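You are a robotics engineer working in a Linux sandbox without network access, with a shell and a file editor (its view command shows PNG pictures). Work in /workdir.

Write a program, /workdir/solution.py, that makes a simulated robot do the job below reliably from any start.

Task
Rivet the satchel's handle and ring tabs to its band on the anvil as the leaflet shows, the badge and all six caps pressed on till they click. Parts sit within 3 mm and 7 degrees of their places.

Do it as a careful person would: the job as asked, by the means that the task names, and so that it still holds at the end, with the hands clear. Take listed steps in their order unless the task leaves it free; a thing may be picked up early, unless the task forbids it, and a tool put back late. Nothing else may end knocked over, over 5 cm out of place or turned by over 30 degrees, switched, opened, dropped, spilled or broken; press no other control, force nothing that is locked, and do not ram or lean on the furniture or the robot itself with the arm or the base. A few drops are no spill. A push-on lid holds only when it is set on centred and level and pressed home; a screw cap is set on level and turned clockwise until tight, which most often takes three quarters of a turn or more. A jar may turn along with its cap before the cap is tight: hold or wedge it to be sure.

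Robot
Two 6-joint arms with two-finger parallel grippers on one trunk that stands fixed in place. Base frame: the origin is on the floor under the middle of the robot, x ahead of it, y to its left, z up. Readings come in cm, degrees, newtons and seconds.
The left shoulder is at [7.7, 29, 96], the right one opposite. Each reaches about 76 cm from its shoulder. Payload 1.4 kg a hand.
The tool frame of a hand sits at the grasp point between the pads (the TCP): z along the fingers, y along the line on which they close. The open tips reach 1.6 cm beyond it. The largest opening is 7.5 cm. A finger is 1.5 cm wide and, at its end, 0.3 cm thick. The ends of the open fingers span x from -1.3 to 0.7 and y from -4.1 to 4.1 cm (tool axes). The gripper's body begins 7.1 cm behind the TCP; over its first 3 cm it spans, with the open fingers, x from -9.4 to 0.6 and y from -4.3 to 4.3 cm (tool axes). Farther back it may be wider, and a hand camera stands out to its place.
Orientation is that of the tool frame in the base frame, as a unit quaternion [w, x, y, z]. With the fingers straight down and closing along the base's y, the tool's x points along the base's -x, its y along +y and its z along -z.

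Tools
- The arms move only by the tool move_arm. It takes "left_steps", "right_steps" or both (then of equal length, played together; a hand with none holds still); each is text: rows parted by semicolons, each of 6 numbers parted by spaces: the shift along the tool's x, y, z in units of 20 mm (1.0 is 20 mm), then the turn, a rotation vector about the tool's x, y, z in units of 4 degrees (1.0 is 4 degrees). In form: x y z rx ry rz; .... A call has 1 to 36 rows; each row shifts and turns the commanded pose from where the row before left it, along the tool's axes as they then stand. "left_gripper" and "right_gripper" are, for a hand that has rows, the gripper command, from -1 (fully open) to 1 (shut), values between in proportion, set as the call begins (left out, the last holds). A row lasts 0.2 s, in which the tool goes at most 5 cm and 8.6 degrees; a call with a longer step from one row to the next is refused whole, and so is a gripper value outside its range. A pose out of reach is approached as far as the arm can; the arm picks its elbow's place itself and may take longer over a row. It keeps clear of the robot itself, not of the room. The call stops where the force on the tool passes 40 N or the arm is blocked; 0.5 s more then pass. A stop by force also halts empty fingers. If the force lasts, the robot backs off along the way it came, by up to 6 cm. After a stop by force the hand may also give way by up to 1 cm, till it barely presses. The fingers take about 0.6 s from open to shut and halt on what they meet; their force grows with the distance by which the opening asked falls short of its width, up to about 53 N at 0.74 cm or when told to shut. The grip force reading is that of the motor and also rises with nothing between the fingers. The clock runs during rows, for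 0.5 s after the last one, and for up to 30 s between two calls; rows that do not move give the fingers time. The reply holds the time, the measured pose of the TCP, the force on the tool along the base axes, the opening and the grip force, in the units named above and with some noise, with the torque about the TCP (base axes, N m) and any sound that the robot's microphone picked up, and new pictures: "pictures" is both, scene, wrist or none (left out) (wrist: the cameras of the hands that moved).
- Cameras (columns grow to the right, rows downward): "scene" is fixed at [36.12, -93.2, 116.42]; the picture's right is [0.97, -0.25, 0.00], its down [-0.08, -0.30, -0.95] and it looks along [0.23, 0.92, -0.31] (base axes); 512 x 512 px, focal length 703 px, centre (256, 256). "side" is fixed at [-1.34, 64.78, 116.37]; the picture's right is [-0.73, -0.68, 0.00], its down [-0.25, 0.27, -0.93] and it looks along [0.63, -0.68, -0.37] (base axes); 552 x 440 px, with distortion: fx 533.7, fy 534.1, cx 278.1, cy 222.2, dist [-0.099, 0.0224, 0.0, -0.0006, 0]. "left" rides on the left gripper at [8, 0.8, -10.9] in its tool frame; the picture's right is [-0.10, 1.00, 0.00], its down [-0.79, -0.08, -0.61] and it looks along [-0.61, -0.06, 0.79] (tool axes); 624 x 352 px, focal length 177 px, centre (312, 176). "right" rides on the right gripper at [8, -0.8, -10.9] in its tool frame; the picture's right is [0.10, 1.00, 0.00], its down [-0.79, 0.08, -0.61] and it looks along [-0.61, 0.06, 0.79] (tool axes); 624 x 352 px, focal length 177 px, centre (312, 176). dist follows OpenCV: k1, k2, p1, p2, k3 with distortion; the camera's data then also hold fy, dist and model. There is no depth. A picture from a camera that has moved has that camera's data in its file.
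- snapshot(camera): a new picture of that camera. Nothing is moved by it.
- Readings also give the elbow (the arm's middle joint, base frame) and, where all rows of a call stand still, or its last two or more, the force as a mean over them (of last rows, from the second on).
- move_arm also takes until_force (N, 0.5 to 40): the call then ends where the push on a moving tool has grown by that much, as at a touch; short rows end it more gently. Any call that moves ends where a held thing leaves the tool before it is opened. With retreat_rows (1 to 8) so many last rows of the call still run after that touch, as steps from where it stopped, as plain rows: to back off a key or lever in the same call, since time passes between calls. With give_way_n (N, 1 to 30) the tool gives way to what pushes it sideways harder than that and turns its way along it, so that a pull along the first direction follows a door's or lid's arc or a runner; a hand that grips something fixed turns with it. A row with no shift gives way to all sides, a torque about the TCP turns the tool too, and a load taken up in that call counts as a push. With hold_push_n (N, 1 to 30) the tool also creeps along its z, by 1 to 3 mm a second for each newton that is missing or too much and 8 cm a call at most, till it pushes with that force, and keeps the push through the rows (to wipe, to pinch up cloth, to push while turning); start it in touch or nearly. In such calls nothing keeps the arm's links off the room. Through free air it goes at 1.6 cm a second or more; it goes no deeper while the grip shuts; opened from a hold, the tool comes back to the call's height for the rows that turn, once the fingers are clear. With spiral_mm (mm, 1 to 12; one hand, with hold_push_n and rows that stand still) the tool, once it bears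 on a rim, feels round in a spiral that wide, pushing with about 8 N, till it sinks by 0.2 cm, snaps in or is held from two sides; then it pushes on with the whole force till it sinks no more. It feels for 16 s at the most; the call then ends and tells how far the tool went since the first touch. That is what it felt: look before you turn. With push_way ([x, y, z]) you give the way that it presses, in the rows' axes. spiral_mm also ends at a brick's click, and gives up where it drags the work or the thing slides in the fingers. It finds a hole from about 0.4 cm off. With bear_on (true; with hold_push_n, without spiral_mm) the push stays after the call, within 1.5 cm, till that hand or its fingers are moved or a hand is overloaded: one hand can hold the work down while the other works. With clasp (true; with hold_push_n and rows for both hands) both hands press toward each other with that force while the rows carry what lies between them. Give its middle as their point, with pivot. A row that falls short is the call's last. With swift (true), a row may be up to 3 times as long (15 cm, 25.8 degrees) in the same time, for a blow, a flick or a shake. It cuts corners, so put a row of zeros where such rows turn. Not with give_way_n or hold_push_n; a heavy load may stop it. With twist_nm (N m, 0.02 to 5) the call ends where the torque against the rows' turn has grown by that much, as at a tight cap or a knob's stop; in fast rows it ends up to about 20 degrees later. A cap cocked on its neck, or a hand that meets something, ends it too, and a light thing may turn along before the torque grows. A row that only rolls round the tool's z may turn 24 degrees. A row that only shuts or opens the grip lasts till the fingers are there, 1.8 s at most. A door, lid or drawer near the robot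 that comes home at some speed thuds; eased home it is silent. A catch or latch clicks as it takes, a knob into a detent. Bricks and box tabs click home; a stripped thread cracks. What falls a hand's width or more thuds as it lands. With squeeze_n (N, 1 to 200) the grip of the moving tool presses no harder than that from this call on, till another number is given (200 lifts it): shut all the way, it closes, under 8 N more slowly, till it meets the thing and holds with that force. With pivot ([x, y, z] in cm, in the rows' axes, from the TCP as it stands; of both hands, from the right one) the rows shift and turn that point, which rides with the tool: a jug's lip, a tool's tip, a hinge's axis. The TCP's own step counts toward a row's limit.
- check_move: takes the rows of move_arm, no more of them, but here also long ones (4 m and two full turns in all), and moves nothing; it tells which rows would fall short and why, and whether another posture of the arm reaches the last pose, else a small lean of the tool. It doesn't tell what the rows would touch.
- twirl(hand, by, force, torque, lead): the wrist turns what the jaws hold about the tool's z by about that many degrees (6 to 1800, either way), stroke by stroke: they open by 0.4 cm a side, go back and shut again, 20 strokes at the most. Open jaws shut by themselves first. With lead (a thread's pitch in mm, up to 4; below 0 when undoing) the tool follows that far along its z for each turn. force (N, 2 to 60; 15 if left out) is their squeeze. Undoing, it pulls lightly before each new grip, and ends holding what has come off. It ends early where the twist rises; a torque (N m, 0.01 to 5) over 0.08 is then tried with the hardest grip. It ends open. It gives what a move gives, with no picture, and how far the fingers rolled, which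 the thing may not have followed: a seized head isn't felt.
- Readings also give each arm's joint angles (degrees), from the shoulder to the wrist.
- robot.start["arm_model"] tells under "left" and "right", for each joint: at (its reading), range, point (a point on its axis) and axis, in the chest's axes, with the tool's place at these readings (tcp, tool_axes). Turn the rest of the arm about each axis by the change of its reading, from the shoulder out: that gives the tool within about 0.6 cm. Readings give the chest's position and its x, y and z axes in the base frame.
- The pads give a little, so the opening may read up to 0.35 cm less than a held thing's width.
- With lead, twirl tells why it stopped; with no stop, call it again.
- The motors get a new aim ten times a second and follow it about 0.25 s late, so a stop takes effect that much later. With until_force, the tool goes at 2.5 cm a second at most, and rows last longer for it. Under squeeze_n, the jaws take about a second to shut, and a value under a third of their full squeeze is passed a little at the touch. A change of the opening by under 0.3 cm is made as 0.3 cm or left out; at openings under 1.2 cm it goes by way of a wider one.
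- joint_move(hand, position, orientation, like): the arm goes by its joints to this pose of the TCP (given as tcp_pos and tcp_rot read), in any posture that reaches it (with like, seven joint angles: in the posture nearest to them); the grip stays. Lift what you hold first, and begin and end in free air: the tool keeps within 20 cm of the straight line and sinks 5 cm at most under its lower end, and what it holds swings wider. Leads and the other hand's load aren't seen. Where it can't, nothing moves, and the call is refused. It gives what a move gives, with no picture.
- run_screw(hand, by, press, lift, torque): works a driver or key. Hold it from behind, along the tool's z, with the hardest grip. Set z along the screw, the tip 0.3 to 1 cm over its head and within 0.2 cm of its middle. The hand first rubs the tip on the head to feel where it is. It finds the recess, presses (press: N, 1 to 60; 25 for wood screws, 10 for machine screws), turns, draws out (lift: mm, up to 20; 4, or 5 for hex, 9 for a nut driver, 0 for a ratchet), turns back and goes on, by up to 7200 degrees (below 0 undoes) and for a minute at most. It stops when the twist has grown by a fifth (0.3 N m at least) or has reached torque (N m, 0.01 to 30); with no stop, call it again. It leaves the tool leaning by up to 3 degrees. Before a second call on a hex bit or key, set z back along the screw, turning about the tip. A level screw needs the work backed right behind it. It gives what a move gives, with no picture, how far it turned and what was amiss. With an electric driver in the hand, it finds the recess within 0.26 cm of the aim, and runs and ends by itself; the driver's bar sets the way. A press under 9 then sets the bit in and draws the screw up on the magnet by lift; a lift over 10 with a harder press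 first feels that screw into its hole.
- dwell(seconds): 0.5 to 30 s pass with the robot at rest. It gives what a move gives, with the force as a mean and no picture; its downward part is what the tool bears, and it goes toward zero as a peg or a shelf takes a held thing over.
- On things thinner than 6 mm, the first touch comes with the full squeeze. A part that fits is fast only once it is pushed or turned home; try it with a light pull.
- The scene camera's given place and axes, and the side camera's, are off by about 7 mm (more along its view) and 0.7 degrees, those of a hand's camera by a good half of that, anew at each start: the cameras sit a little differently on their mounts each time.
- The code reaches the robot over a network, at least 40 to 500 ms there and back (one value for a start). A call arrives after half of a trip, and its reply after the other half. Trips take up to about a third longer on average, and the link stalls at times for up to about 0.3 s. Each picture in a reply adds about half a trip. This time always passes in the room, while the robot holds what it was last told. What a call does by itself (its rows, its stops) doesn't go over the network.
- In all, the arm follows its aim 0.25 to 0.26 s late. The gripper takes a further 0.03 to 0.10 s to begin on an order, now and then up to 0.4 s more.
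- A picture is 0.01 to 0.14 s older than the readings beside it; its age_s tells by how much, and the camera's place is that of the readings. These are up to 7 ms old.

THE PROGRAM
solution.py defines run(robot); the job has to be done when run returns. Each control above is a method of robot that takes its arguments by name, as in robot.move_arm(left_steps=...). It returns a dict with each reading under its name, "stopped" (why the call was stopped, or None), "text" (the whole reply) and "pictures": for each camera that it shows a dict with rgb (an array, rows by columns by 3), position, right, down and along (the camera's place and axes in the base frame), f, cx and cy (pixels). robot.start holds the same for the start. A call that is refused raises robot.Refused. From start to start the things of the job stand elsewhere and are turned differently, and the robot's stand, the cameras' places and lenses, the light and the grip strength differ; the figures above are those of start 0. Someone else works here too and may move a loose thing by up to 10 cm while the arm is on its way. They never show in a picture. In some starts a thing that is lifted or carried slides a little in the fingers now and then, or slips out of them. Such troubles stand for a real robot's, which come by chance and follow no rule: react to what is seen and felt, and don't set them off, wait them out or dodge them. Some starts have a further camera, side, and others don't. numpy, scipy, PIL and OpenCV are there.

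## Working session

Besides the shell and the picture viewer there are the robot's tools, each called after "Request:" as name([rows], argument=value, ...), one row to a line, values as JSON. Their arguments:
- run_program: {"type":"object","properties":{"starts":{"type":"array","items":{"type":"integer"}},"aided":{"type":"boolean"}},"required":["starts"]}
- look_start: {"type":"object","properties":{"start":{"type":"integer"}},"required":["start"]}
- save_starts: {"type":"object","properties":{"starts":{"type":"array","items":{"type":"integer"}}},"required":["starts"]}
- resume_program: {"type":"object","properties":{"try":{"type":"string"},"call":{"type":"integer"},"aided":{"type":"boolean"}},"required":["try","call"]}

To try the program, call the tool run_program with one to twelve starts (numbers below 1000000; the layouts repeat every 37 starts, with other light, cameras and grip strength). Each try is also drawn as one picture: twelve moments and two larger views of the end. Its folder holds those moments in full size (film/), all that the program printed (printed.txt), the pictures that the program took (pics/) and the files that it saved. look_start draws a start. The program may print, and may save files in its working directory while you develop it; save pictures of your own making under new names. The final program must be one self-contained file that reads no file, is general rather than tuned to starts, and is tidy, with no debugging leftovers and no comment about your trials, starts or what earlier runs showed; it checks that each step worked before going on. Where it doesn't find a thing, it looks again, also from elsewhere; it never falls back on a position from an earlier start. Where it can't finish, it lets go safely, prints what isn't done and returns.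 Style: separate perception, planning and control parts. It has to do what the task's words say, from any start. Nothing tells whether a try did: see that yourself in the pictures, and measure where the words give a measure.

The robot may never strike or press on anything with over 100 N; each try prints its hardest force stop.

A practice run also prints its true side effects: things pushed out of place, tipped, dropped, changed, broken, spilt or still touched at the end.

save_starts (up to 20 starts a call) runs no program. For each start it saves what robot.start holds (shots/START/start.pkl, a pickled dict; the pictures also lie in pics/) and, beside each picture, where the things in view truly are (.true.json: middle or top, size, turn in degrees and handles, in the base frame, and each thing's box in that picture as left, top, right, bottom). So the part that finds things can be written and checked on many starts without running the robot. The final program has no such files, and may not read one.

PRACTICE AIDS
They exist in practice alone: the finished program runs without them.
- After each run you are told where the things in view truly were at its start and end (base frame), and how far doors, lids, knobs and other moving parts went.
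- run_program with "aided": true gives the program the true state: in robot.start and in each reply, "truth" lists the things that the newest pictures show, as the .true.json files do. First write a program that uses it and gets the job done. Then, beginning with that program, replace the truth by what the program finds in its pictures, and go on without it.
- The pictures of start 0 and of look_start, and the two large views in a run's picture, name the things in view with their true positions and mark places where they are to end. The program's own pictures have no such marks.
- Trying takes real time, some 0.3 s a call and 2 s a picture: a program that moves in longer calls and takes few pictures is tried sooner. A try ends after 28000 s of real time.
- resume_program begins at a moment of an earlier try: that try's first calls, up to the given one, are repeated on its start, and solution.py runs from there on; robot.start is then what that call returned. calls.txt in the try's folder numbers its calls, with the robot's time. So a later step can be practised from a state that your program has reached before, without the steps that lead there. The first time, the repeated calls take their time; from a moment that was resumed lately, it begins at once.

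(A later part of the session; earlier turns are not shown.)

```bash
cd /workdir && cat src/26_survey.py; cat dev/off.py; cat tmp/plan3.py; cat dev/sum.py; cat mk.sh final.sh
```

```text
FLAT = (1, 1, 0, 0, 0, 4)  # the spread of a thing that stands on a known level

# How many there are of each of the larger parts, and the levels on which to look for them,
# each with the thing that can hold a part there.
ON_TABLE, ON_BLOCK, ON_RACK = (0, None), (BLOCK_TOP, BLOCK), (RACK_TOP, RACK)
LARGE_PARTS = {BAND: (1, [ON_RACK, ON_TABLE, ON_BLOCK]), STRIP: (1, [ON_RACK, ON_TABLE, ON_BLOCK]),
               HANDLE: (1, [ON_TABLE]), BADGE: (1, [(STAND_TOP, STAND), ON_TABLE, (ANVIL_TOP + 0.45, BAND)]),
               TAB: (2, [ON_TABLE, ON_BLOCK])}

# The least sum of pattern score and outline match at which a thing counts as found.
MERITS = {ANVIL: 1.0, BLOCK: 1.2, BAND: 1.3, STRIP: 1.0, HANDLE: 1.0, BADGE: 1.3, TAB: 1.1}


def find_large(plan, shape, levels, scene):
    """The thing of this shape that the plan shows best, besides the known ones; None if there is none."""
    for level, holder in levels:
        stands = [body for body in scene.fixtures + scene.placed if body.shape is holder]
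        if holder in (BLOCK, BAND) and not stands:
            continue
        known = [body for body in scene.standing(*scene.fixtures) if body.top > TABLE + level + 0.1]
        merits = {}
        for score, guess in plan.search(shape, level, 3, known, stands):
            if score > 0.2 and (shape is not BADGE or plan.is_ours(guess[:3, 3])):
                if shape is BADGE and holder is not STAND:
                    score, body = identify_badge(guess, plan.views, scene.bodies())
                    merits[body], body.certainty = MERITS[BADGE] + score - 0.45, score
                else:
                    body = Body(shape, guess, FLAT)
                    merits[body] = score + refine(body, plan.views, scene.bodies(), (4, 3, 2), 8 + shape.radius ** 2)
        print('  cand', shape.name, level, [(b.place[:2].round(), round(float(m), 2)) for b, m in merits.items()])  #D
        if merits and max(merits.values()) > MERITS[shape]:
            return max(merits, key=merits.get)
        scene.hints += [body.place for body in merits if merits[body] > MERITS[shape] - 0.15]
    return None


def find_stand(body, views, scene):
    """Adds the rack or stand on which a part was found, if it is not known yet."""
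    shape, height, sides = {BADGE: (STAND, STAND_TOP, [0]), BAND: (RACK, RACK_TOP, [-3.25, 3.25])}[body.shape]
    if body.place[2] > TABLE + 1 and all(other.shape is not shape for other in scene.fixtures):
        stands = [Body(shape, body.pose @ pose((0, side, -height)), FLAT) for side in sides]
        scene.fixtures.append(max(stands, key=lambda stand: refine(stand, views, scene.bodies(), (4, 3, 2))))


def find_missing_parts(scene, plan):
    for shape, (_, levels) in LARGE_PARTS.items():
        for _ in range(scene.missing(shape)):
            for body in filter(None, [find_large(plan, shape, levels, scene)]):
                scene.loose.append(body)
                if shape in (BADGE, BAND):
                    find_stand(body, plan.views, scene)


def find_missing_rivets(scene, plan):
    missing = scene.missing(POST) + scene.missing(CAP)
    if missing:
        known = [body for body in (*scene.standing(), *scene.ghosts) if body.shape in ROUND]
        blockers = [body for body in scene.standing() if body.shape not in ROUND]
        scene.loose += find_rivets(plan, scene.supports(), blockers, known)[:missing]


def calibrate_on(bodies, views, blockers, reaches, marks=(), spots=()):
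    """Fits the eyes' errors, the views and the bodies together."""
    eyes = list({view.eye: 0 for view in views})
    for reach in reaches:
        outlines = [trace(view, body, reach, blockers, noise=1) for view in views for body in bodies
                    if body.shape.radius > 5 or view.shows(body.place) and view.scale(body.place) > 6]
        adjust([*spots, *outlines], [*bodies, *marks], views, eyes, tolerance=reach / 3)


def read_scene(views):
    """Calibrates the eyes on the views of a first survey, and finds the larger things on the table."""
    scene = Scene()
    for eye in {view.eye: 0 for view in views}:
        fit_fingers(eye, [view for view in views if view.eye is eye])
    marks, spots = calibrate_on_spots(views)
    scene.anvil = find_large(Plan(views, pose(TABLE * Z), (), 0.25, (22, -36), (76, 42)), ANVIL, [ON_TABLE], scene)
    if scene.anvil is None:
        raise Trouble("the anvil is not to be seen")
    scene.fixtures.append(scene.anvil)
    for view in views:
        view.eye.bench = scene.bench
        view.balance()
    calibrate_on([scene.anvil], views, [], (3, 2, 1.5), marks, spots)
    plan = Plan(views, scene.bench, [scene.anvil])
    scene.fixtures += filter(None, [find_large(plan, BLOCK, [ON_TABLE], scene)])
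    find_missing_parts(scene, plan)
    calibrate_on([body for body in scene.bodies() if body.shape.radius > 5 and body.shape is not RACK],
                 views, scene.bodies(), (2, 1.5), marks, spots)
    for body in scene.loose:
        refine(body, views, scene.bodies(), (2, 1.5))
    return scene


def recalibrate(scene, views):
    """Improves the eyes' errors with everything that has been found since the first survey."""
    bodies = [body for body in scene.bodies() if body.shape not in (RACK, STAND) and tilt_of(body.pose) < 5]
    for body in bodies:
        body.expect((1, 1, 0, 0, 0, 0 if body.shape in ROUND else 4))
    calibrate_on(bodies, views, scene.bodies(), (2, 1.5))


# How far a part that was put in its place may be from there: across, up and tilted.
LEEWAY = {POST: (0.25, 0.3, 8.5), CAP: (0.25, 0.2, 14), BADGE: (0.27, 0.15, 8), TAB: (0.25, 0.3, 7),
          STRIP: (0.5, 0.55, 8), BAND: (0.4, 0.45, 6), HANDLE: (0.4, 0.45, 6)}
YAW_LEEWAY = 4.5


def measure(body, home, views, blockers):
    """Fits the pose of a part that should be at home; tells whether it is there at all."""
    tilt = {POST: 15, CAP: 10, BADGE: 10, TAB: 5}.get(body.shape, 3)
    spread = (0.3, 0.3, 0.1 if body.shape is POST else 0.3, tilt, tilt, 0 if body.shape in ROUND else tilt)
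    match = refine_from([shifted(home, height * Z) for height in (0, 0.5, 1.0)], body, views, blockers, spread, 0.6)
    body.match = match  #D
    doubtful = body.shape is BADGE or body.shape is POST and not sits_well(body, home, [0 * Z])
    return match > (0.62 if body.shape is BADGE else 0.5 if doubtful else 0.33)


def sits_well(body, home, ends):
    """Whether a part is near enough to its home, also at these ends of it."""
    across, up, tilt = LEEWAY[body.shape]
    misses = apply(body.pose, ends) - apply(home, ends)
    return (norm(misses[:, :2]).max() < across and misses[:, 2].max() < up and tilt_of(body.pose) < tilt
            and (body.shape in ROUND or abs(twist_between(home, body.pose)[5]) < YAW_LEEWAY))


def measure_level(body, home, views, blockers):
    """Fits the pose of a part that is known to have the height and tilt of its home, if it shows well."""
    body.pose = levelled(body.pose, home)
    body.expect((0.2, 0.2, 0, 0, 0, 0 if body.shape in ROUND else 2))
    if refine(body, views, blockers, (2, 1.5)) < 0.35:
        body.pose = body.guess


def measure_swivel(body, home, views, blockers):
    """Fits the pose of a part that is fast at the origin of its home; returns how far it is turned
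    from that, or infinity if it is not to be seen."""
    starts = [home @ pose(turn=yaw * Z) for yaw in (0, -10, 10, -20, 20, -32, 32, -45, 45)]
    match = refine_from(starts, body, views, blockers, (0.1, 0.1, 0.1, 2, 2, 5), 0.8)
    body.match = match  #D
    return abs(twist_between(home, body.pose)[5]) if match > 0.33 else np.inf


def gleams(post, views):
    """Whether the upper half of a standing post is gold in all the views that show it well."""
    shaft = post.place + np.outer(np.linspace(0.65, 1.25, 5), Z)
    for view in views:
        if view.shows(shaft).all() and view.scale(post.place) > 8:
            asides = np.outer(np.linspace(-0.25, 0.25, 11), unit(np.cross(post.place - view.camera[:3, 3], Z)))
            print('  gleam %.2f' % view.values("gold", view.project(shaft + asides[:, None])).mean(1).max(), end='')  #D
            if view.values("gold", view.project(shaft + asides[:, None])).mean(1).max() < 0.2:
                return False
    return True
import sys; sys.path.insert(0,'/workdir/dev')
from util import *
for f in sorted(glob.glob('/workdir/src/*.py')): exec(compile(open(f).read(),f,'exec'))
def getviews(run):
    L=loadlog(run); st=L[0][2]; eyes={h:Eye(h,st) for h in('left','right')}
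    V=[View(eyes[h],o) for n,k,o in L[1:] for h in o.get('pictures',{}) if h in eyes]
    return L,eyes,V
def truth(k):
    T={}
    for f in glob.glob('/workdir/shots/%d/pics/*.true.json'%(k%37)):
        for t in json.load(open(f))['things']: T[(t['name'],tuple(t['centre']))]=t
    return list(T.values())
def rect(v,T,ea,eb,res,ch=None):
    A,B=np.meshgrid(np.arange(ea[0],ea[1],res)+res/2,np.arange(eb[1],eb[0],-res)-res/2)
    uv=v.project(apply(T,np.dstack([A,B,0*A])))
    return sample(v.raw if ch is None else channel(v.raw/v.white,ch),uv,cv2.INTER_CUBIC),sample(v.clear,uv,cv2.INTER_NEAREST)
S9=[0,1,2,3,4,5,8,14,17,22,28,35]
def draw(v,bodies,s=3,box=None,blockers=(),found=True,reach=2):
    im=zoom(v.raw,s).copy(); U=[]
    for b in bodies:
        for look,P,uv,n in outline_samples(v,b,blockers):
            U.append(uv)
            for p in uv: cv2.circle(im,tuple(((p+.5)*s-.5).round().astype(int)),0 if s<6 else 1,(255,0,0),-1)
    if box is not None:
        if np.isscalar(box):
            c=np.vstack(U).mean(0) if U else v.project(outer_frame(v,bodies[0])[:3,3]); c=np.clip(c,box,[624-box,352-box]); box=(c[0]-box,c[1]-box,c[0]+box,c[1]+box)
        x0,y0,x1,y1=[int(a)*s for a in box]; im=im[y0:y1,x0:x1]
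    return im
def calib(V):
    eyes=list({v.eye:0 for v in V})
    marks,S=calibrate_on_spots(V); A=Body(ANVIL,Plan(V,.25,(22,-36),(72,42)).search(*PATTERNS[ANVIL])[0][1],(1,1,.0,0,0,2))
    for r in (4,3): adjust([trace(v,A,r) for v in V],[A],tolerance=r/2)
    for r in (3,2,1.5,1.5):
        T=[trace(v,A,r,noise=1) for v in V]; adjust(S+T,[A]+marks,V,eyes,tolerance=r/3)
    return A,marks,S,T
def facing(v,o,ext,res,ch=None):
    d=unit(o-v.camera[:3,3]); a=unit(np.cross(d,Z)); b=np.cross(a,d)
    return rect(v,frame(o,a,b,-d),(-ext,ext),(-ext,ext),res,ch)[0]
def nearest(V,p,k):
    return sorted([v for v in V if v.shows(p+np.array([[1,1,0],[-1,-1,0],[1,-1,1],[-1,1,1]])*.7).all()],key=lambda v:-v.scale(p))[:k]
def loadC(k):
    C=pickle.load(open('/workdir/tmp/C.pkl','rb'))[k]; L,eyes,V=getviews('/workdir/runs/010_start%d'%k)
    for h in eyes: eyes[h].errors=C['errors'][h]; eyes[h].grip=C['grip'][h]
    for v,s in zip(V,C['slack']): v.slack=s; v.update()
    return eyes,V,Body(ANVIL,C['anvil'],(1,1,0,0,0,2))
def tr(k,name): return [t for t in truth(k) if name in t['name']]
def blend(V,F,ea,eb,res,power=6,top=None):
    A,B=np.meshgrid(np.arange(ea[0],ea[1],res)+res/2,np.arange(eb[1],eb[0],-res)-res/2); P=apply(F,np.dstack([A,B,0*A])); tot=wt=0
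    for v in V:
        uv=v.project(P); d=v.camera[:3,3]-P; w=sample(cv2.erode(v.clear,np.ones((5,5))),uv,cv2.INTER_NEAREST)*(v.scale(P)/10*np.clip(unit(d)@F[:3,2],0,1))**power*(((P-v.camera[:3,3])@v.camera[:3,2])>2)
        tot=tot+w[...,None]*sample(v.raw,uv,cv2.INTER_CUBIC)/v.white; wt=wt+w
    return tot/np.maximum(wt,1e-12)[...,None]
def ticks(im,ea,eb,res):
    im=np.ascontiguousarray(im)
    for a in range(int(np.ceil(ea[0])),int(ea[1])+1):
        x=int((a-ea[0])/res); cv2.line(im,(x,0),(x,6 if a%5 else 14),(255,255,0))
    for b in range(int(np.ceil(eb[0])),int(eb[1])+1):
        y=int((eb[1]-b)/res); cv2.line(im,(0,y),(6 if b else 14,y),(255,255,0))
    return im
SHAPES={s.name:s for s in (ANVIL,STRIP,BAND,RACK,HANDLE,TAB,BADGE,STAND,POST,CAP,BLOCK)}
def loadB(k):
    eyes,V,A=loadC(k); C=pickle.load(open('/workdir/tmp/C.pkl','rb'))[k]
    return eyes,V,[Body(SHAPES[n],p,s) for n,p,s in C['bodies']]
def infront(v,b,sc=5): return b.shape.radius>5 or (v.shows(b.place) and v.scale(b.place)>sc and (b.place-v.camera[:3,3])@v.camera[:3,2]>3)
exec(open('/workdir/dev/harness.py').read())
print=_b.print
exec(open('/workdir/dev/dbg.py').read())
print=_b.print
exec(open('/workdir/dev/off.py').read())
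import sys,time
from multiprocessing import Pool
Body.sunk=-np.inf
def one(d):
    S=load(d+'/survey.pkl'); sc=S['sc']; eyes=list({v.eye:0 for v in S['V']}); P=Planner(sc,eyes); slots=[s for st in leaflet_steps() for s in st]; o=[]
    t0=time.time()
    for b in sc.loose:
        goals=[g for s in slots if s.shape is b.shape for g in s.goals(sc)]
        if tilt_of(b.pose)>35: t=next(P.rightings(b,5),None); k='R'
        else:
            t=next(P.deliveries(b,goals),None); k='D'
            if t is None or t.cost-t.crowding>9:
                c=t and round(t.cost); t=next(P.stopovers(b,goals),None); k='D%s S'%c
        if t is None or t.cost>9 or 'S' in k: o.append('%s(%.0f,%.0f) %s%s'%(b.shape.name,*b.place[:2],k,t and round(t.cost)))
    B=Body(BADGE,sc.on_anvil(0,0.59)); W=[Body(s.shape,s.goals(sc)[0]) for s in slots[:8]]
    t=next(P.transfers(B.pose,[B.pose],pushes_on(BADGE),sc.fixtures+W)); o.append('push %.1f tilt %.0f'%(t.cost,angle_between((B.pose@t.grasp.fingers)[:3,2],-Z)))
    return d.split('_')[1]+': '+'; '.join(o)+' %.0fs'%(time.time()-t0)
with Pool(2) as p:
    for l in p.imap(one,[d for a in sys.argv[1:] for d in sorted(glob.glob('/workdir/runs/'+a)) if glob.glob(d+'/survey.pkl')]): print(l)
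import sys,glob,re,collections
for d in sorted(glob.glob('/workdir/runs/%s_start*'%sys.argv[1]),key=lambda d:int(d.split('start')[1])):
    try: L=open(d+'/dev.txt').read().split('\n')
    except Exception: print(d,'no log'); continue
    done=[l for l in L if l.startswith('STEP DONE')]
    dabs=' '.join(l.split()[1][0]+l.split()[-1] for l in L if 'DABS' in l)
    snaps=' '.join(('' if 'HELD' in l else 'tip')+l.split()[1][0]+('' if l.split()[2]=='True' else 'NO')+l.split()[3] for l in L if l.strip().startswith('SNAP'))
    print('==',d.split('_')[1],'steps',len(done),done[-1][done[-1].index('call'):] if done else '','| relays',sum(l.startswith('RELAY') for l in L),'lost',sum(l.startswith('LOST') for l in L),'refused',sum('  refused' in l for l in L),'| dabs',dabs,'| snaps',snaps)
    T=[l[8:].replace(' is not where it should be',' astray').replace(' call ','@')[:60] for l in L if l.startswith('TROUBLE')]
    if T: print('   ','; '.join(T))
    for l in L:
        if l.startswith(('Stopped','TRAVEL')) or 'Error' in l: print('   ',l[:200])
#!/bin/sh
cd /workdir; cat src/*.py dev/harness.py dev/dbg.py "$@" > solution.py; python3 -m py_compile solution.py
python3 dev/lint.py solution.py
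#!/bin/sh
cd /workdir; cat src/*.py | grep -v '#D$' > ${1:-solution.py}; python3 -m py_compile ${1:-solution.py}; python3 dev/lint.py ${1:-solution.py}
```

```bash
cd /workdir && cat tmp/caps2.py; cat dev/sub.py; python3 tmp/caps2.py cap 48 | tail -40
```

```text
import re,glob,sys,collections
rows=[]
for f in sorted(glob.glob('/workdir/runs/0[45]*/dev.txt')):
    run=f.split('/')[-2]
    if int(run[:3])<int(sys.argv[2]): continue
    cur=None
    for l in open(f):
        m=re.match(r'PLAN %s at (\S+) cm.*?(left|right) cost (\S+) tilt (\d+)->(\d+) az (\S+)->(\S+)'%sys.argv[1],l)
        if l.startswith(('PLAN','RELAY')):
            cur=None
        if m:
            cur=dict(run=run,slot=float(m[1]),hand=m[2],cost=float(m[3]),tilt=int(m[5]),az=int(m[7]),dabs=0,res='',h=[]); rows.append(cur)
        elif cur is not None:
            if l.startswith('   dab'): cur['dabs']+=1; cur['h'].append(float(l.split('[')[1].split(']')[0].split()[2]))
            if 'SNAPHELD' in l: cur['res']+=' '.join(l.split()[2:4])+' r'+l.split()[7]
            if l.startswith('TROUBLE'): cur['res']+=' T:'+l[8:40].strip(); cur=None
for r in sorted(rows,key=lambda r:r['tilt']):
    if r['dabs']>3+(sys.argv[1]=='post')*3 or 'T:' in r['res'] or r['tilt']>=35: print(r['run'],r['slot'],r['hand'],'t',r['tilt'],'az',r['az'],'dabs',r['dabs'],r['res'],r['h'][-1:])
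import numpy as np
for key,f in (('tilt',lambda r:r['tilt']//10*10),('slot',lambda r:r['slot']),('az',lambda r:round(abs((r['az']+90)%180-90)/30)*30),('hand',lambda r:r['hand'])):
    G=collections.defaultdict(list)
    for r in rows:
        if r['dabs']: G[f(r)].append(r)
    for k in sorted(G): print(key,k,len(G[k]),'dabs %.1f'%np.mean([r['dabs'] for r in G[k]]),'>4: %d'%sum(r['dabs']>4 for r in G[k]),'troubles',sum('T:' in r['res'] for r in G[k]))
def sub(f,a,b):
    f='/workdir/src/'+[x for x in __import__('os').listdir('/workdir/src') if x.startswith(f)][0]
    s=open(f).read(); assert s.count(a)==1,(f,a,s.count(a)); open(f,'w').write(s.replace(a,b))
048_start56 -12.1 left t 35 az -90 dabs 10 True 29 r56 [-0.31]
048_start57 -12.1 left t 35 az -90 dabs 8 True 20 r49 [-0.43]
049_start76 -9.6 right t 35 az 45 dabs 1 True 20 r49 [-0.42]
050_start64 7.5 right t 35 az 60 dabs 1 True 20 r59 [-0.54]
052_start72 7.5 left t 35 az -45 dabs 1 True 20 r49 [-0.48]
052_start74 9.6 right t 35 az 45 dabs 1 True 20 r59 [-0.49]
048_start51 -9.6 right t 40 az 45 dabs 1 True 25 r54 [-0.44]
048_start59 -9.6 right t 40 az 45 dabs 26 False 39 r44 [-0.2]
050_start61 7.5 right t 40 az 75 dabs 1 True 20 r56 [-0.45]
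050_start63 7.5 left t 40 az -75 dabs 1 True 20 r43 [-0.46]
052_start73 9.6 right t 40 az 45 dabs 27  T:the cap does not go into its pla [-0.23]
052_start74 7.5 left t 40 az -15 dabs 1 True 25 r51 [-0.48]
048_start51 7.5 left t 45 az -90 dabs 1 True 33 r48 [-0.42]
049_start136 12.1 left t 45 az -30 dabs 1 True 20 r65 [-0.47]
049_start136 9.6 left t 45 az -30 dabs 0  []
049_start85 -12.1 left t 45 az -75 dabs 5 True 20 r55 [-0.41]
050_start63 9.6 right t 45 az 45 dabs 1 True 20 r63 [-0.42]
050_start64 12.1 right t 45 az 75 dabs 1 True 20 r62 [-0.4]
050_start64 9.6 right t 45 az 0 dabs 1 True 20 r60 [-0.41]
052_start72 9.6 right t 45 az 90 dabs 1 True 20 r52 [-0.42]
052_start73 9.6 right t 45 az 75 dabs 20 False 33 r60 T:the cap does not snap on call 74 [-0.58]
052_start73 9.6 right t 45 az 15 dabs 1 False 29 r60 T:the cap does not snap on call 77 [-0.6]
048_start51 -12.1 right t 50 az -15 dabs 0  T:a cap is not where it should be []
tilt 0 10 dabs 3.5 >4: 4 troubles 3
tilt 10 35 dabs 2.8 >4: 4 troubles 3
tilt 20 27 dabs 3.0 >4: 5 troubles 3
tilt 30 20 dabs 3.0 >4: 4 troubles 0
tilt 40 15 dabs 5.9 >4: 4 troubles 3
slot -12.1 14 dabs 3.4 >4: 5 troubles 0
slot -9.6 17 dabs 5.3 >4: 7 troubles 0
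slot -7.5 16 dabs 2.3 >4: 2 troubles 0
slot 7.5 17 dabs 2.6 >4: 2 troubles 1
slot 9.6 25 dabs 4.1 >4: 3 troubles 10
slot 12.1 18 dabs 2.3 >4: 2 troubles 1
az 0 6 dabs 1.2 >4: 0 troubles 2
az 30 4 dabs 1.2 >4: 0 troubles 1
az 60 69 dabs 4.2 >4: 17 troubles 6
az 90 28 dabs 2.3 >4: 4 troubles 3
hand left 67 dabs 3.0 >4: 12 troubles 9
hand right 40 dabs 4.1 >4: 9 troubles 3
```

```bash
cd /workdir && cat src/10_geometry.py | sed -n 1,177p; cat dev/harness.py dev/dbg.py
```

```text
"""Rivets a satchel's handle and ring tabs to its band on the anvil.

The file has four parts: geometry, perception, planning and control; the job at the end ties
them together. Lengths are in cm, angles in degrees, and poses are 4 x 4 matrices.
"""
import collections
import contextlib
import functools
import heapq
import itertools

import cv2
import numpy as np
from scipy.linalg import block_diag
from scipy.spatial import ConvexHull
from scipy.spatial.transform import Rotation


class Trouble(Exception):
    """A step did not work, but may when it is tried again."""


# =============================================================================================
# Geometry
# =============================================================================================

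X, Y, Z = np.eye(3)


def norm(v):
    return np.linalg.norm(v, axis=-1)


def dot(a, b):
    return np.sum(a * b, -1)


def unit(v):
    return v / np.maximum(norm(v), 1e-12)[..., None]


def wrap(angle, period=360.0):
    return (angle + period / 2) % period - period / 2


def heading(v):
    return np.degrees(np.arctan2(v[1], v[0]))


def angle_between(a, b):
    return np.degrees(np.arctan2(norm(np.cross(a, b)), np.dot(a, b)))


def pose(place=(0, 0, 0), turn=(0, 0, 0)):
    """The pose with this origin and this rotation vector."""
    matrix = np.eye(4)
    matrix[:3, :3] = cv2.Rodrigues(np.radians(np.asarray(turn, float)))[0]
    matrix[:3, 3] = place
    return matrix


def frame(place, x, y, z):
    matrix = np.eye(4)
    matrix[:3] = np.column_stack([x, y, z, place])
    return matrix


def inverse(matrix):
    result = np.eye(4)
    result[:3, :3] = matrix[:3, :3].T
    result[:3, 3] = -matrix[:3, 3] @ matrix[:3, :3]
    return result


def apply(matrix, points):
    return np.asarray(points) @ matrix[:3, :3].T + matrix[:3, 3]


def turn_of(matrix):
    return Rotation.from_matrix(matrix[..., :3, :3]).as_rotvec(degrees=True)


def tilt_of(matrix):
    return angle_between(matrix[:3, 2], Z)


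def shifted(matrix, shift):
    return pose(shift) @ matrix


def nudged(matrix, twist):
    """The pose shifted by twist[:3] and turned about its own origin by twist[3:], in outer axes."""
    result = pose(turn=twist[3:]) @ matrix
    result[:3, 3] = matrix[:3, 3] + twist[:3]
    return result


def twist_between(start, end):
    """The twist that nudges start to end."""
    return np.r_[end[:3, 3] - start[:3, 3], turn_of(end @ inverse(start))]


def levelled(matrix, like):
    """The pose with the height and the tilt of another."""
    return nudged(like, twist_between(like, matrix) * [1, 1, 0, 0, 0, 1])


def pointing(place, yaw, tilt=0.0, lean=0.0):
    """A tool pose with the fingers down, tilted towards the heading yaw and leaning sideways."""
    return pose(place, yaw * Z) @ pose(turn=-lean * X) @ pose(turn=(180 - tilt) * Y)


class Kinematics:
    """The joints of one arm, as its readings describe them."""

    LIMITS = np.array([[-148, 173], [-88, 118], [14, 175], [-88, 88], [2, 178], [-118, 118]])
    SHOULDER, UPPER_ARM, FOREARM, WRIST, FLANGE = 2.0, 26.4, (24.5, 6.0), 7.4, (4.4, 16.63)
    LEDGE = (9.5, -10.3)  # the x and z of its edge, from the arm's base

    def __init__(self, hand, chest):
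        self.sign = 1 if hand == "right" else -1
        self.base = np.asarray(chest) + [6.0, -30.0 * self.sign, 0]

    def chain(self, joints):
        """The tool's pose, and each joint's axis and a point on it."""
        links = [((0, 0, 0), self.sign * Z, 0), (self.SHOULDER * X, Y, 0),
                 (self.UPPER_ARM * Z, Y, 90), ((self.FOREARM[0], 0, self.FOREARM[1]), Y, 90),
                 (-self.WRIST * Z, -self.sign * X, 90), ((0, 0, 0), -self.sign * Z, 0)]
        link, axes, points = pose(self.base), [], []
        for (offset, axis, zero), angle in zip(links, joints):
            link = link @ pose(offset, axis * (angle - zero))
            axes.append(link[:3, :3] @ axis)
            points.append(link[:3, 3])
        tool = link @ pose((-self.FLANGE[0], 0, -self.FLANGE[1]), 180 * Y)
        return tool, np.array(axes), np.array(points)

    def tool(self, joints):
        return self.chain(joints)[0]

    def joints(self, tool):
        """The joint angles for one or many tool poses; with the arm stretched out if too far."""
        x, _, z, place = np.moveaxis(tool[..., :3, :], -1, 0)
        wrist = place - self.FLANGE[0] * x - self.FLANGE[1] * z - self.base
        swing = np.arctan2(wrist[..., 1], wrist[..., 0])
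        out = np.stack([np.cos(swing), np.sin(swing), 0 * swing], -1)
        pitch = np.arctan2(dot(z, out), z[..., 2]) % (2 * np.pi)
        lean = np.arcsin(np.clip(z[..., 1] * out[..., 0] - z[..., 0] * out[..., 1], -1, 1))
        back = np.cos(pitch)[..., None] * out - np.sin(pitch)[..., None] * Z
        roll = np.arctan2(dot(np.cross(back, x), z), dot(back, x))
        u = dot(wrist, out) - self.SHOULDER - self.WRIST * np.sin(pitch)
        v = wrist[..., 2] - self.WRIST * np.cos(pitch)
        a, b = self.UPPER_ARM, np.hypot(*self.FOREARM)
        bend = np.arccos(np.clip((u * u + v * v - a * a - b * b) / (2 * a * b), -1, 1))
        lift = np.arctan2(u, v) - np.arctan2(b * np.sin(bend), a + b * np.cos(bend))
        elbow = bend + np.arctan2(self.FOREARM[1], self.FOREARM[0])
        return np.degrees(np.stack([self.sign * swing, lift, elbow, pitch - lift - elbow,
                                    np.pi / 2 - self.sign * lean, self.sign * roll], -1))

    def margins(self, joints):
        """How far each joint is from its limits."""
        return np.minimum(joints - self.LIMITS[:, 0], self.LIMITS[:, 1] - joints)

    def trunk_gap(self, tool):
        """How far the camera, the gripper and the fingers are from the ledge at the trunk's front."""
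        balls = np.array([(8.8, -0.8 * self.sign, -12.2, 1), (-4.2, 0, -8.3, 1), (-1, 0, -1.4, 1)])
        beyond = balls @ tool[..., [0, 2], :].swapaxes(-1, -2) - self.base[[0, 2]] - self.LEDGE
        return np.min(norm(np.maximum(beyond, 0)) + np.minimum(beyond.max(-1), 0) - [2, 8.3, 3.6], -1)

    def loads(self, joints):
        """The torque of the arm's own weight on each joint, in N m."""
        tool, axes, points = self.chain(joints)
        masses = np.array([0, 1.2, 1.0, 0.45, 0.4, 0.7])
        centres = np.array([points[0], points[1:3].mean(0), points[2:4].mean(0), points[3],
                            points[4], points[4] + 7 * tool[:3, 2]])
        beyond = np.triu(np.ones((6, 6))) * masses
        levers = beyond @ centres - beyond.sum(1)[:, None] * points
        return 0.0981 * (axes[:, 1] * levers[:, 0] - axes[:, 0] * levers[:, 1])

# ---- dev harness ----
import pickle as _pk, os as _os, time as _time, traceback as _tb, glob as _glob
np.set_printoptions(precision=2,suppress=True,linewidth=200)
LIMIT=1400
class Recorder:
    def __init__(s, robot, n0=0):
        s.r = robot; s.start = robot.start; s.Refused = robot.Refused; s.n=n0
    def __getattr__(s, name):
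        if name.startswith('__'): raise AttributeError(name)
        f = getattr(s.r, name)
        def call(**k):
            s.n+=1
            if s.n==LIMIT: raise RuntimeError('call limit')
            o = f(**k)
            with open('log.txt','a') as g: _b.print('##',s.n,name,{a:b for a,b in k.items() if 'steps' not in a},'\n'+o['text'],file=g)
            for l in o['text'].split('\n'):
                if l.startswith('heard'): print('    HEARD',l,'call',s.n)
            return o
        return call
def _shapes(): return {k:v for k,v in globals().items() if isinstance(v,Shape) and k.isupper()}
class _P(_pk.Pickler):
    def persistent_id(s,o):
        if isinstance(o,Shape):
            for k,v in _shapes().items():
                if v is o: return ('shape',k)
        if isinstance(o,type) and globals().get(o.__name__) is o and o.__module__==Eye.__module__: return ('class',o.__name__)
        if isinstance(o,Recorder): return ('robot',)
        if isinstance(o,np.ndarray) and o.shape[:2]==(352,624):
            if o.dtype!=np.uint8: return ('none',)
            return ('png',id(o),cv2.imencode('.png',o)[1].tobytes())
        if isinstance(o,np.ndarray) and o.size>300000: return ('none',)
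def dump(obj,f): _P(open(f,'wb')).dump(obj)
def load(f,robot=None):
    class U(_pk.Unpickler):
        def persistent_load(s,p):
            if p[0] in('shape','class'): return globals()[p[1]]
            if p[0]=='png': return cv2.imdecode(np.frombuffer(p[2],np.uint8),-1)
            return robot if p[0]=='robot' else None
    return U(open(f,'rb')).load()

def resume(robot,f):
    robot=Recorder(robot); S=load('/workdir/runs/'+f,robot); robot.n=S['n']; return robot,S
def reaching(arm,place,tilt,roll=0): return pointing(place,heading(np.asarray(place)-arm.kinematics.base),tilt)@pose(turn=roll*Z)
def tips(F,x=0.0,h=0.0): return F@pose((-x,0,-(FINGER_END-h)))
def said(a): return [l for l in a.reply['text'].split('\n') if not l.startswith(('left','right','chest','time','stops so')) or 'reach' in l]
import builtins as _b
def dprint(*a,**k):
    with open('dev.txt','a') as f: _b.print(*a,file=f,**k)

def keep(view,hands):
    VV[:]=[view]; _os.makedirs('v',exist_ok=True)
    dump(dict(v=view,sc=hands.scene,held=hands.held,truth=hands.arm.reply.get('truth')),'v/%04d.pkl'%hands.arm.robot.n)
cv2.setNumThreads(1)
print=dprint; VV=[]
T0=_time.time()
_TN={'post':'rivet post','cap':'rivet cap','strip':'stiffening strip','band':'leather band','handle':'leather handle','ring tab':'ring tab','badge':'oval badge'}
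def _truth(a,b,near):
    L=[t for t in a.reply.get('truth',[]) if t['name']==_TN[b.shape.name]]
    return min(L,key=lambda t:norm(np.array(t['centre'])-near)) if L else None
def TR(a,b):
    P=b.pose if b.holder is None else a.fingers@b.pose; t=_truth(a,b,P[:3,3])
    return t and 'T %s y%d t%d'%(t['centre'],t['yaw'],t['tilt'])
def terr(a,b,v):
    P=outer_frame(v,b); m=apply(P,b.shape.middle); t=_truth(a,b,m)
    return t and 'T-est %s t%d/%d'%(np.array(t['centre'])-m,t['tilt'],tilt_of(P))
def describe(p): return '%s %s t%d %.2f'%(p[1].shape.name,p[1].place.round(1),tilt_of(p[1].pose),p[0])
def plan_text(b,t):
    G=t.start@t.grasp.fingers; E=t.goal@t.grasp.fingers
    return '%s %s->%s %s cost %.1f tilt %.0f->%.0f az %.0f->%.0f at %s'%(b.shape.name,b.place.round(1),t.goal[:3,3].round(1),t.eye.hand,t.cost,angle_between(G[:3,2],-Z),angle_between(E[:3,2],-Z),wrap(heading(G[:3,1])-90),wrap(heading(E[:3,1])-90),t.grasp.point_in_part.round(1))
def stock(job):
    print('STOCK',*['%s(%.1f,%.1f,%.1f%s)'%(b.shape.name,*b.place,' t%d'%tilt_of(b.pose) if tilt_of(b.pose)>5 else '') for b in job.scene.loose])

def DEV_TURN(job,slot):
    if not _os.path.exists('/workdir/tmp/TURN'): return
    tab=slot.part; home=slot.home(job.scene,tab.pose)
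    try:
        measure_swivel(tab,home,job.look_at([slot]),job.scene.bodies()); print('DEVTURN before',twist_between(home,tab.pose),TR(job.hands.arm,tab))
        g=[x for x in grasps_of(TAB) if (x.width<1)==(slot.along>0)]
        t=job.hands.first_possible(job.planner.transfers(tab.pose,[home@pose(turn=16*Z)],g,job.scene.standing(tab)))
        print('PLAN devturn',plan_text(tab,t)); job.hands.swivel(tab,t)
    except Exception: print(_tb.format_exc())
```

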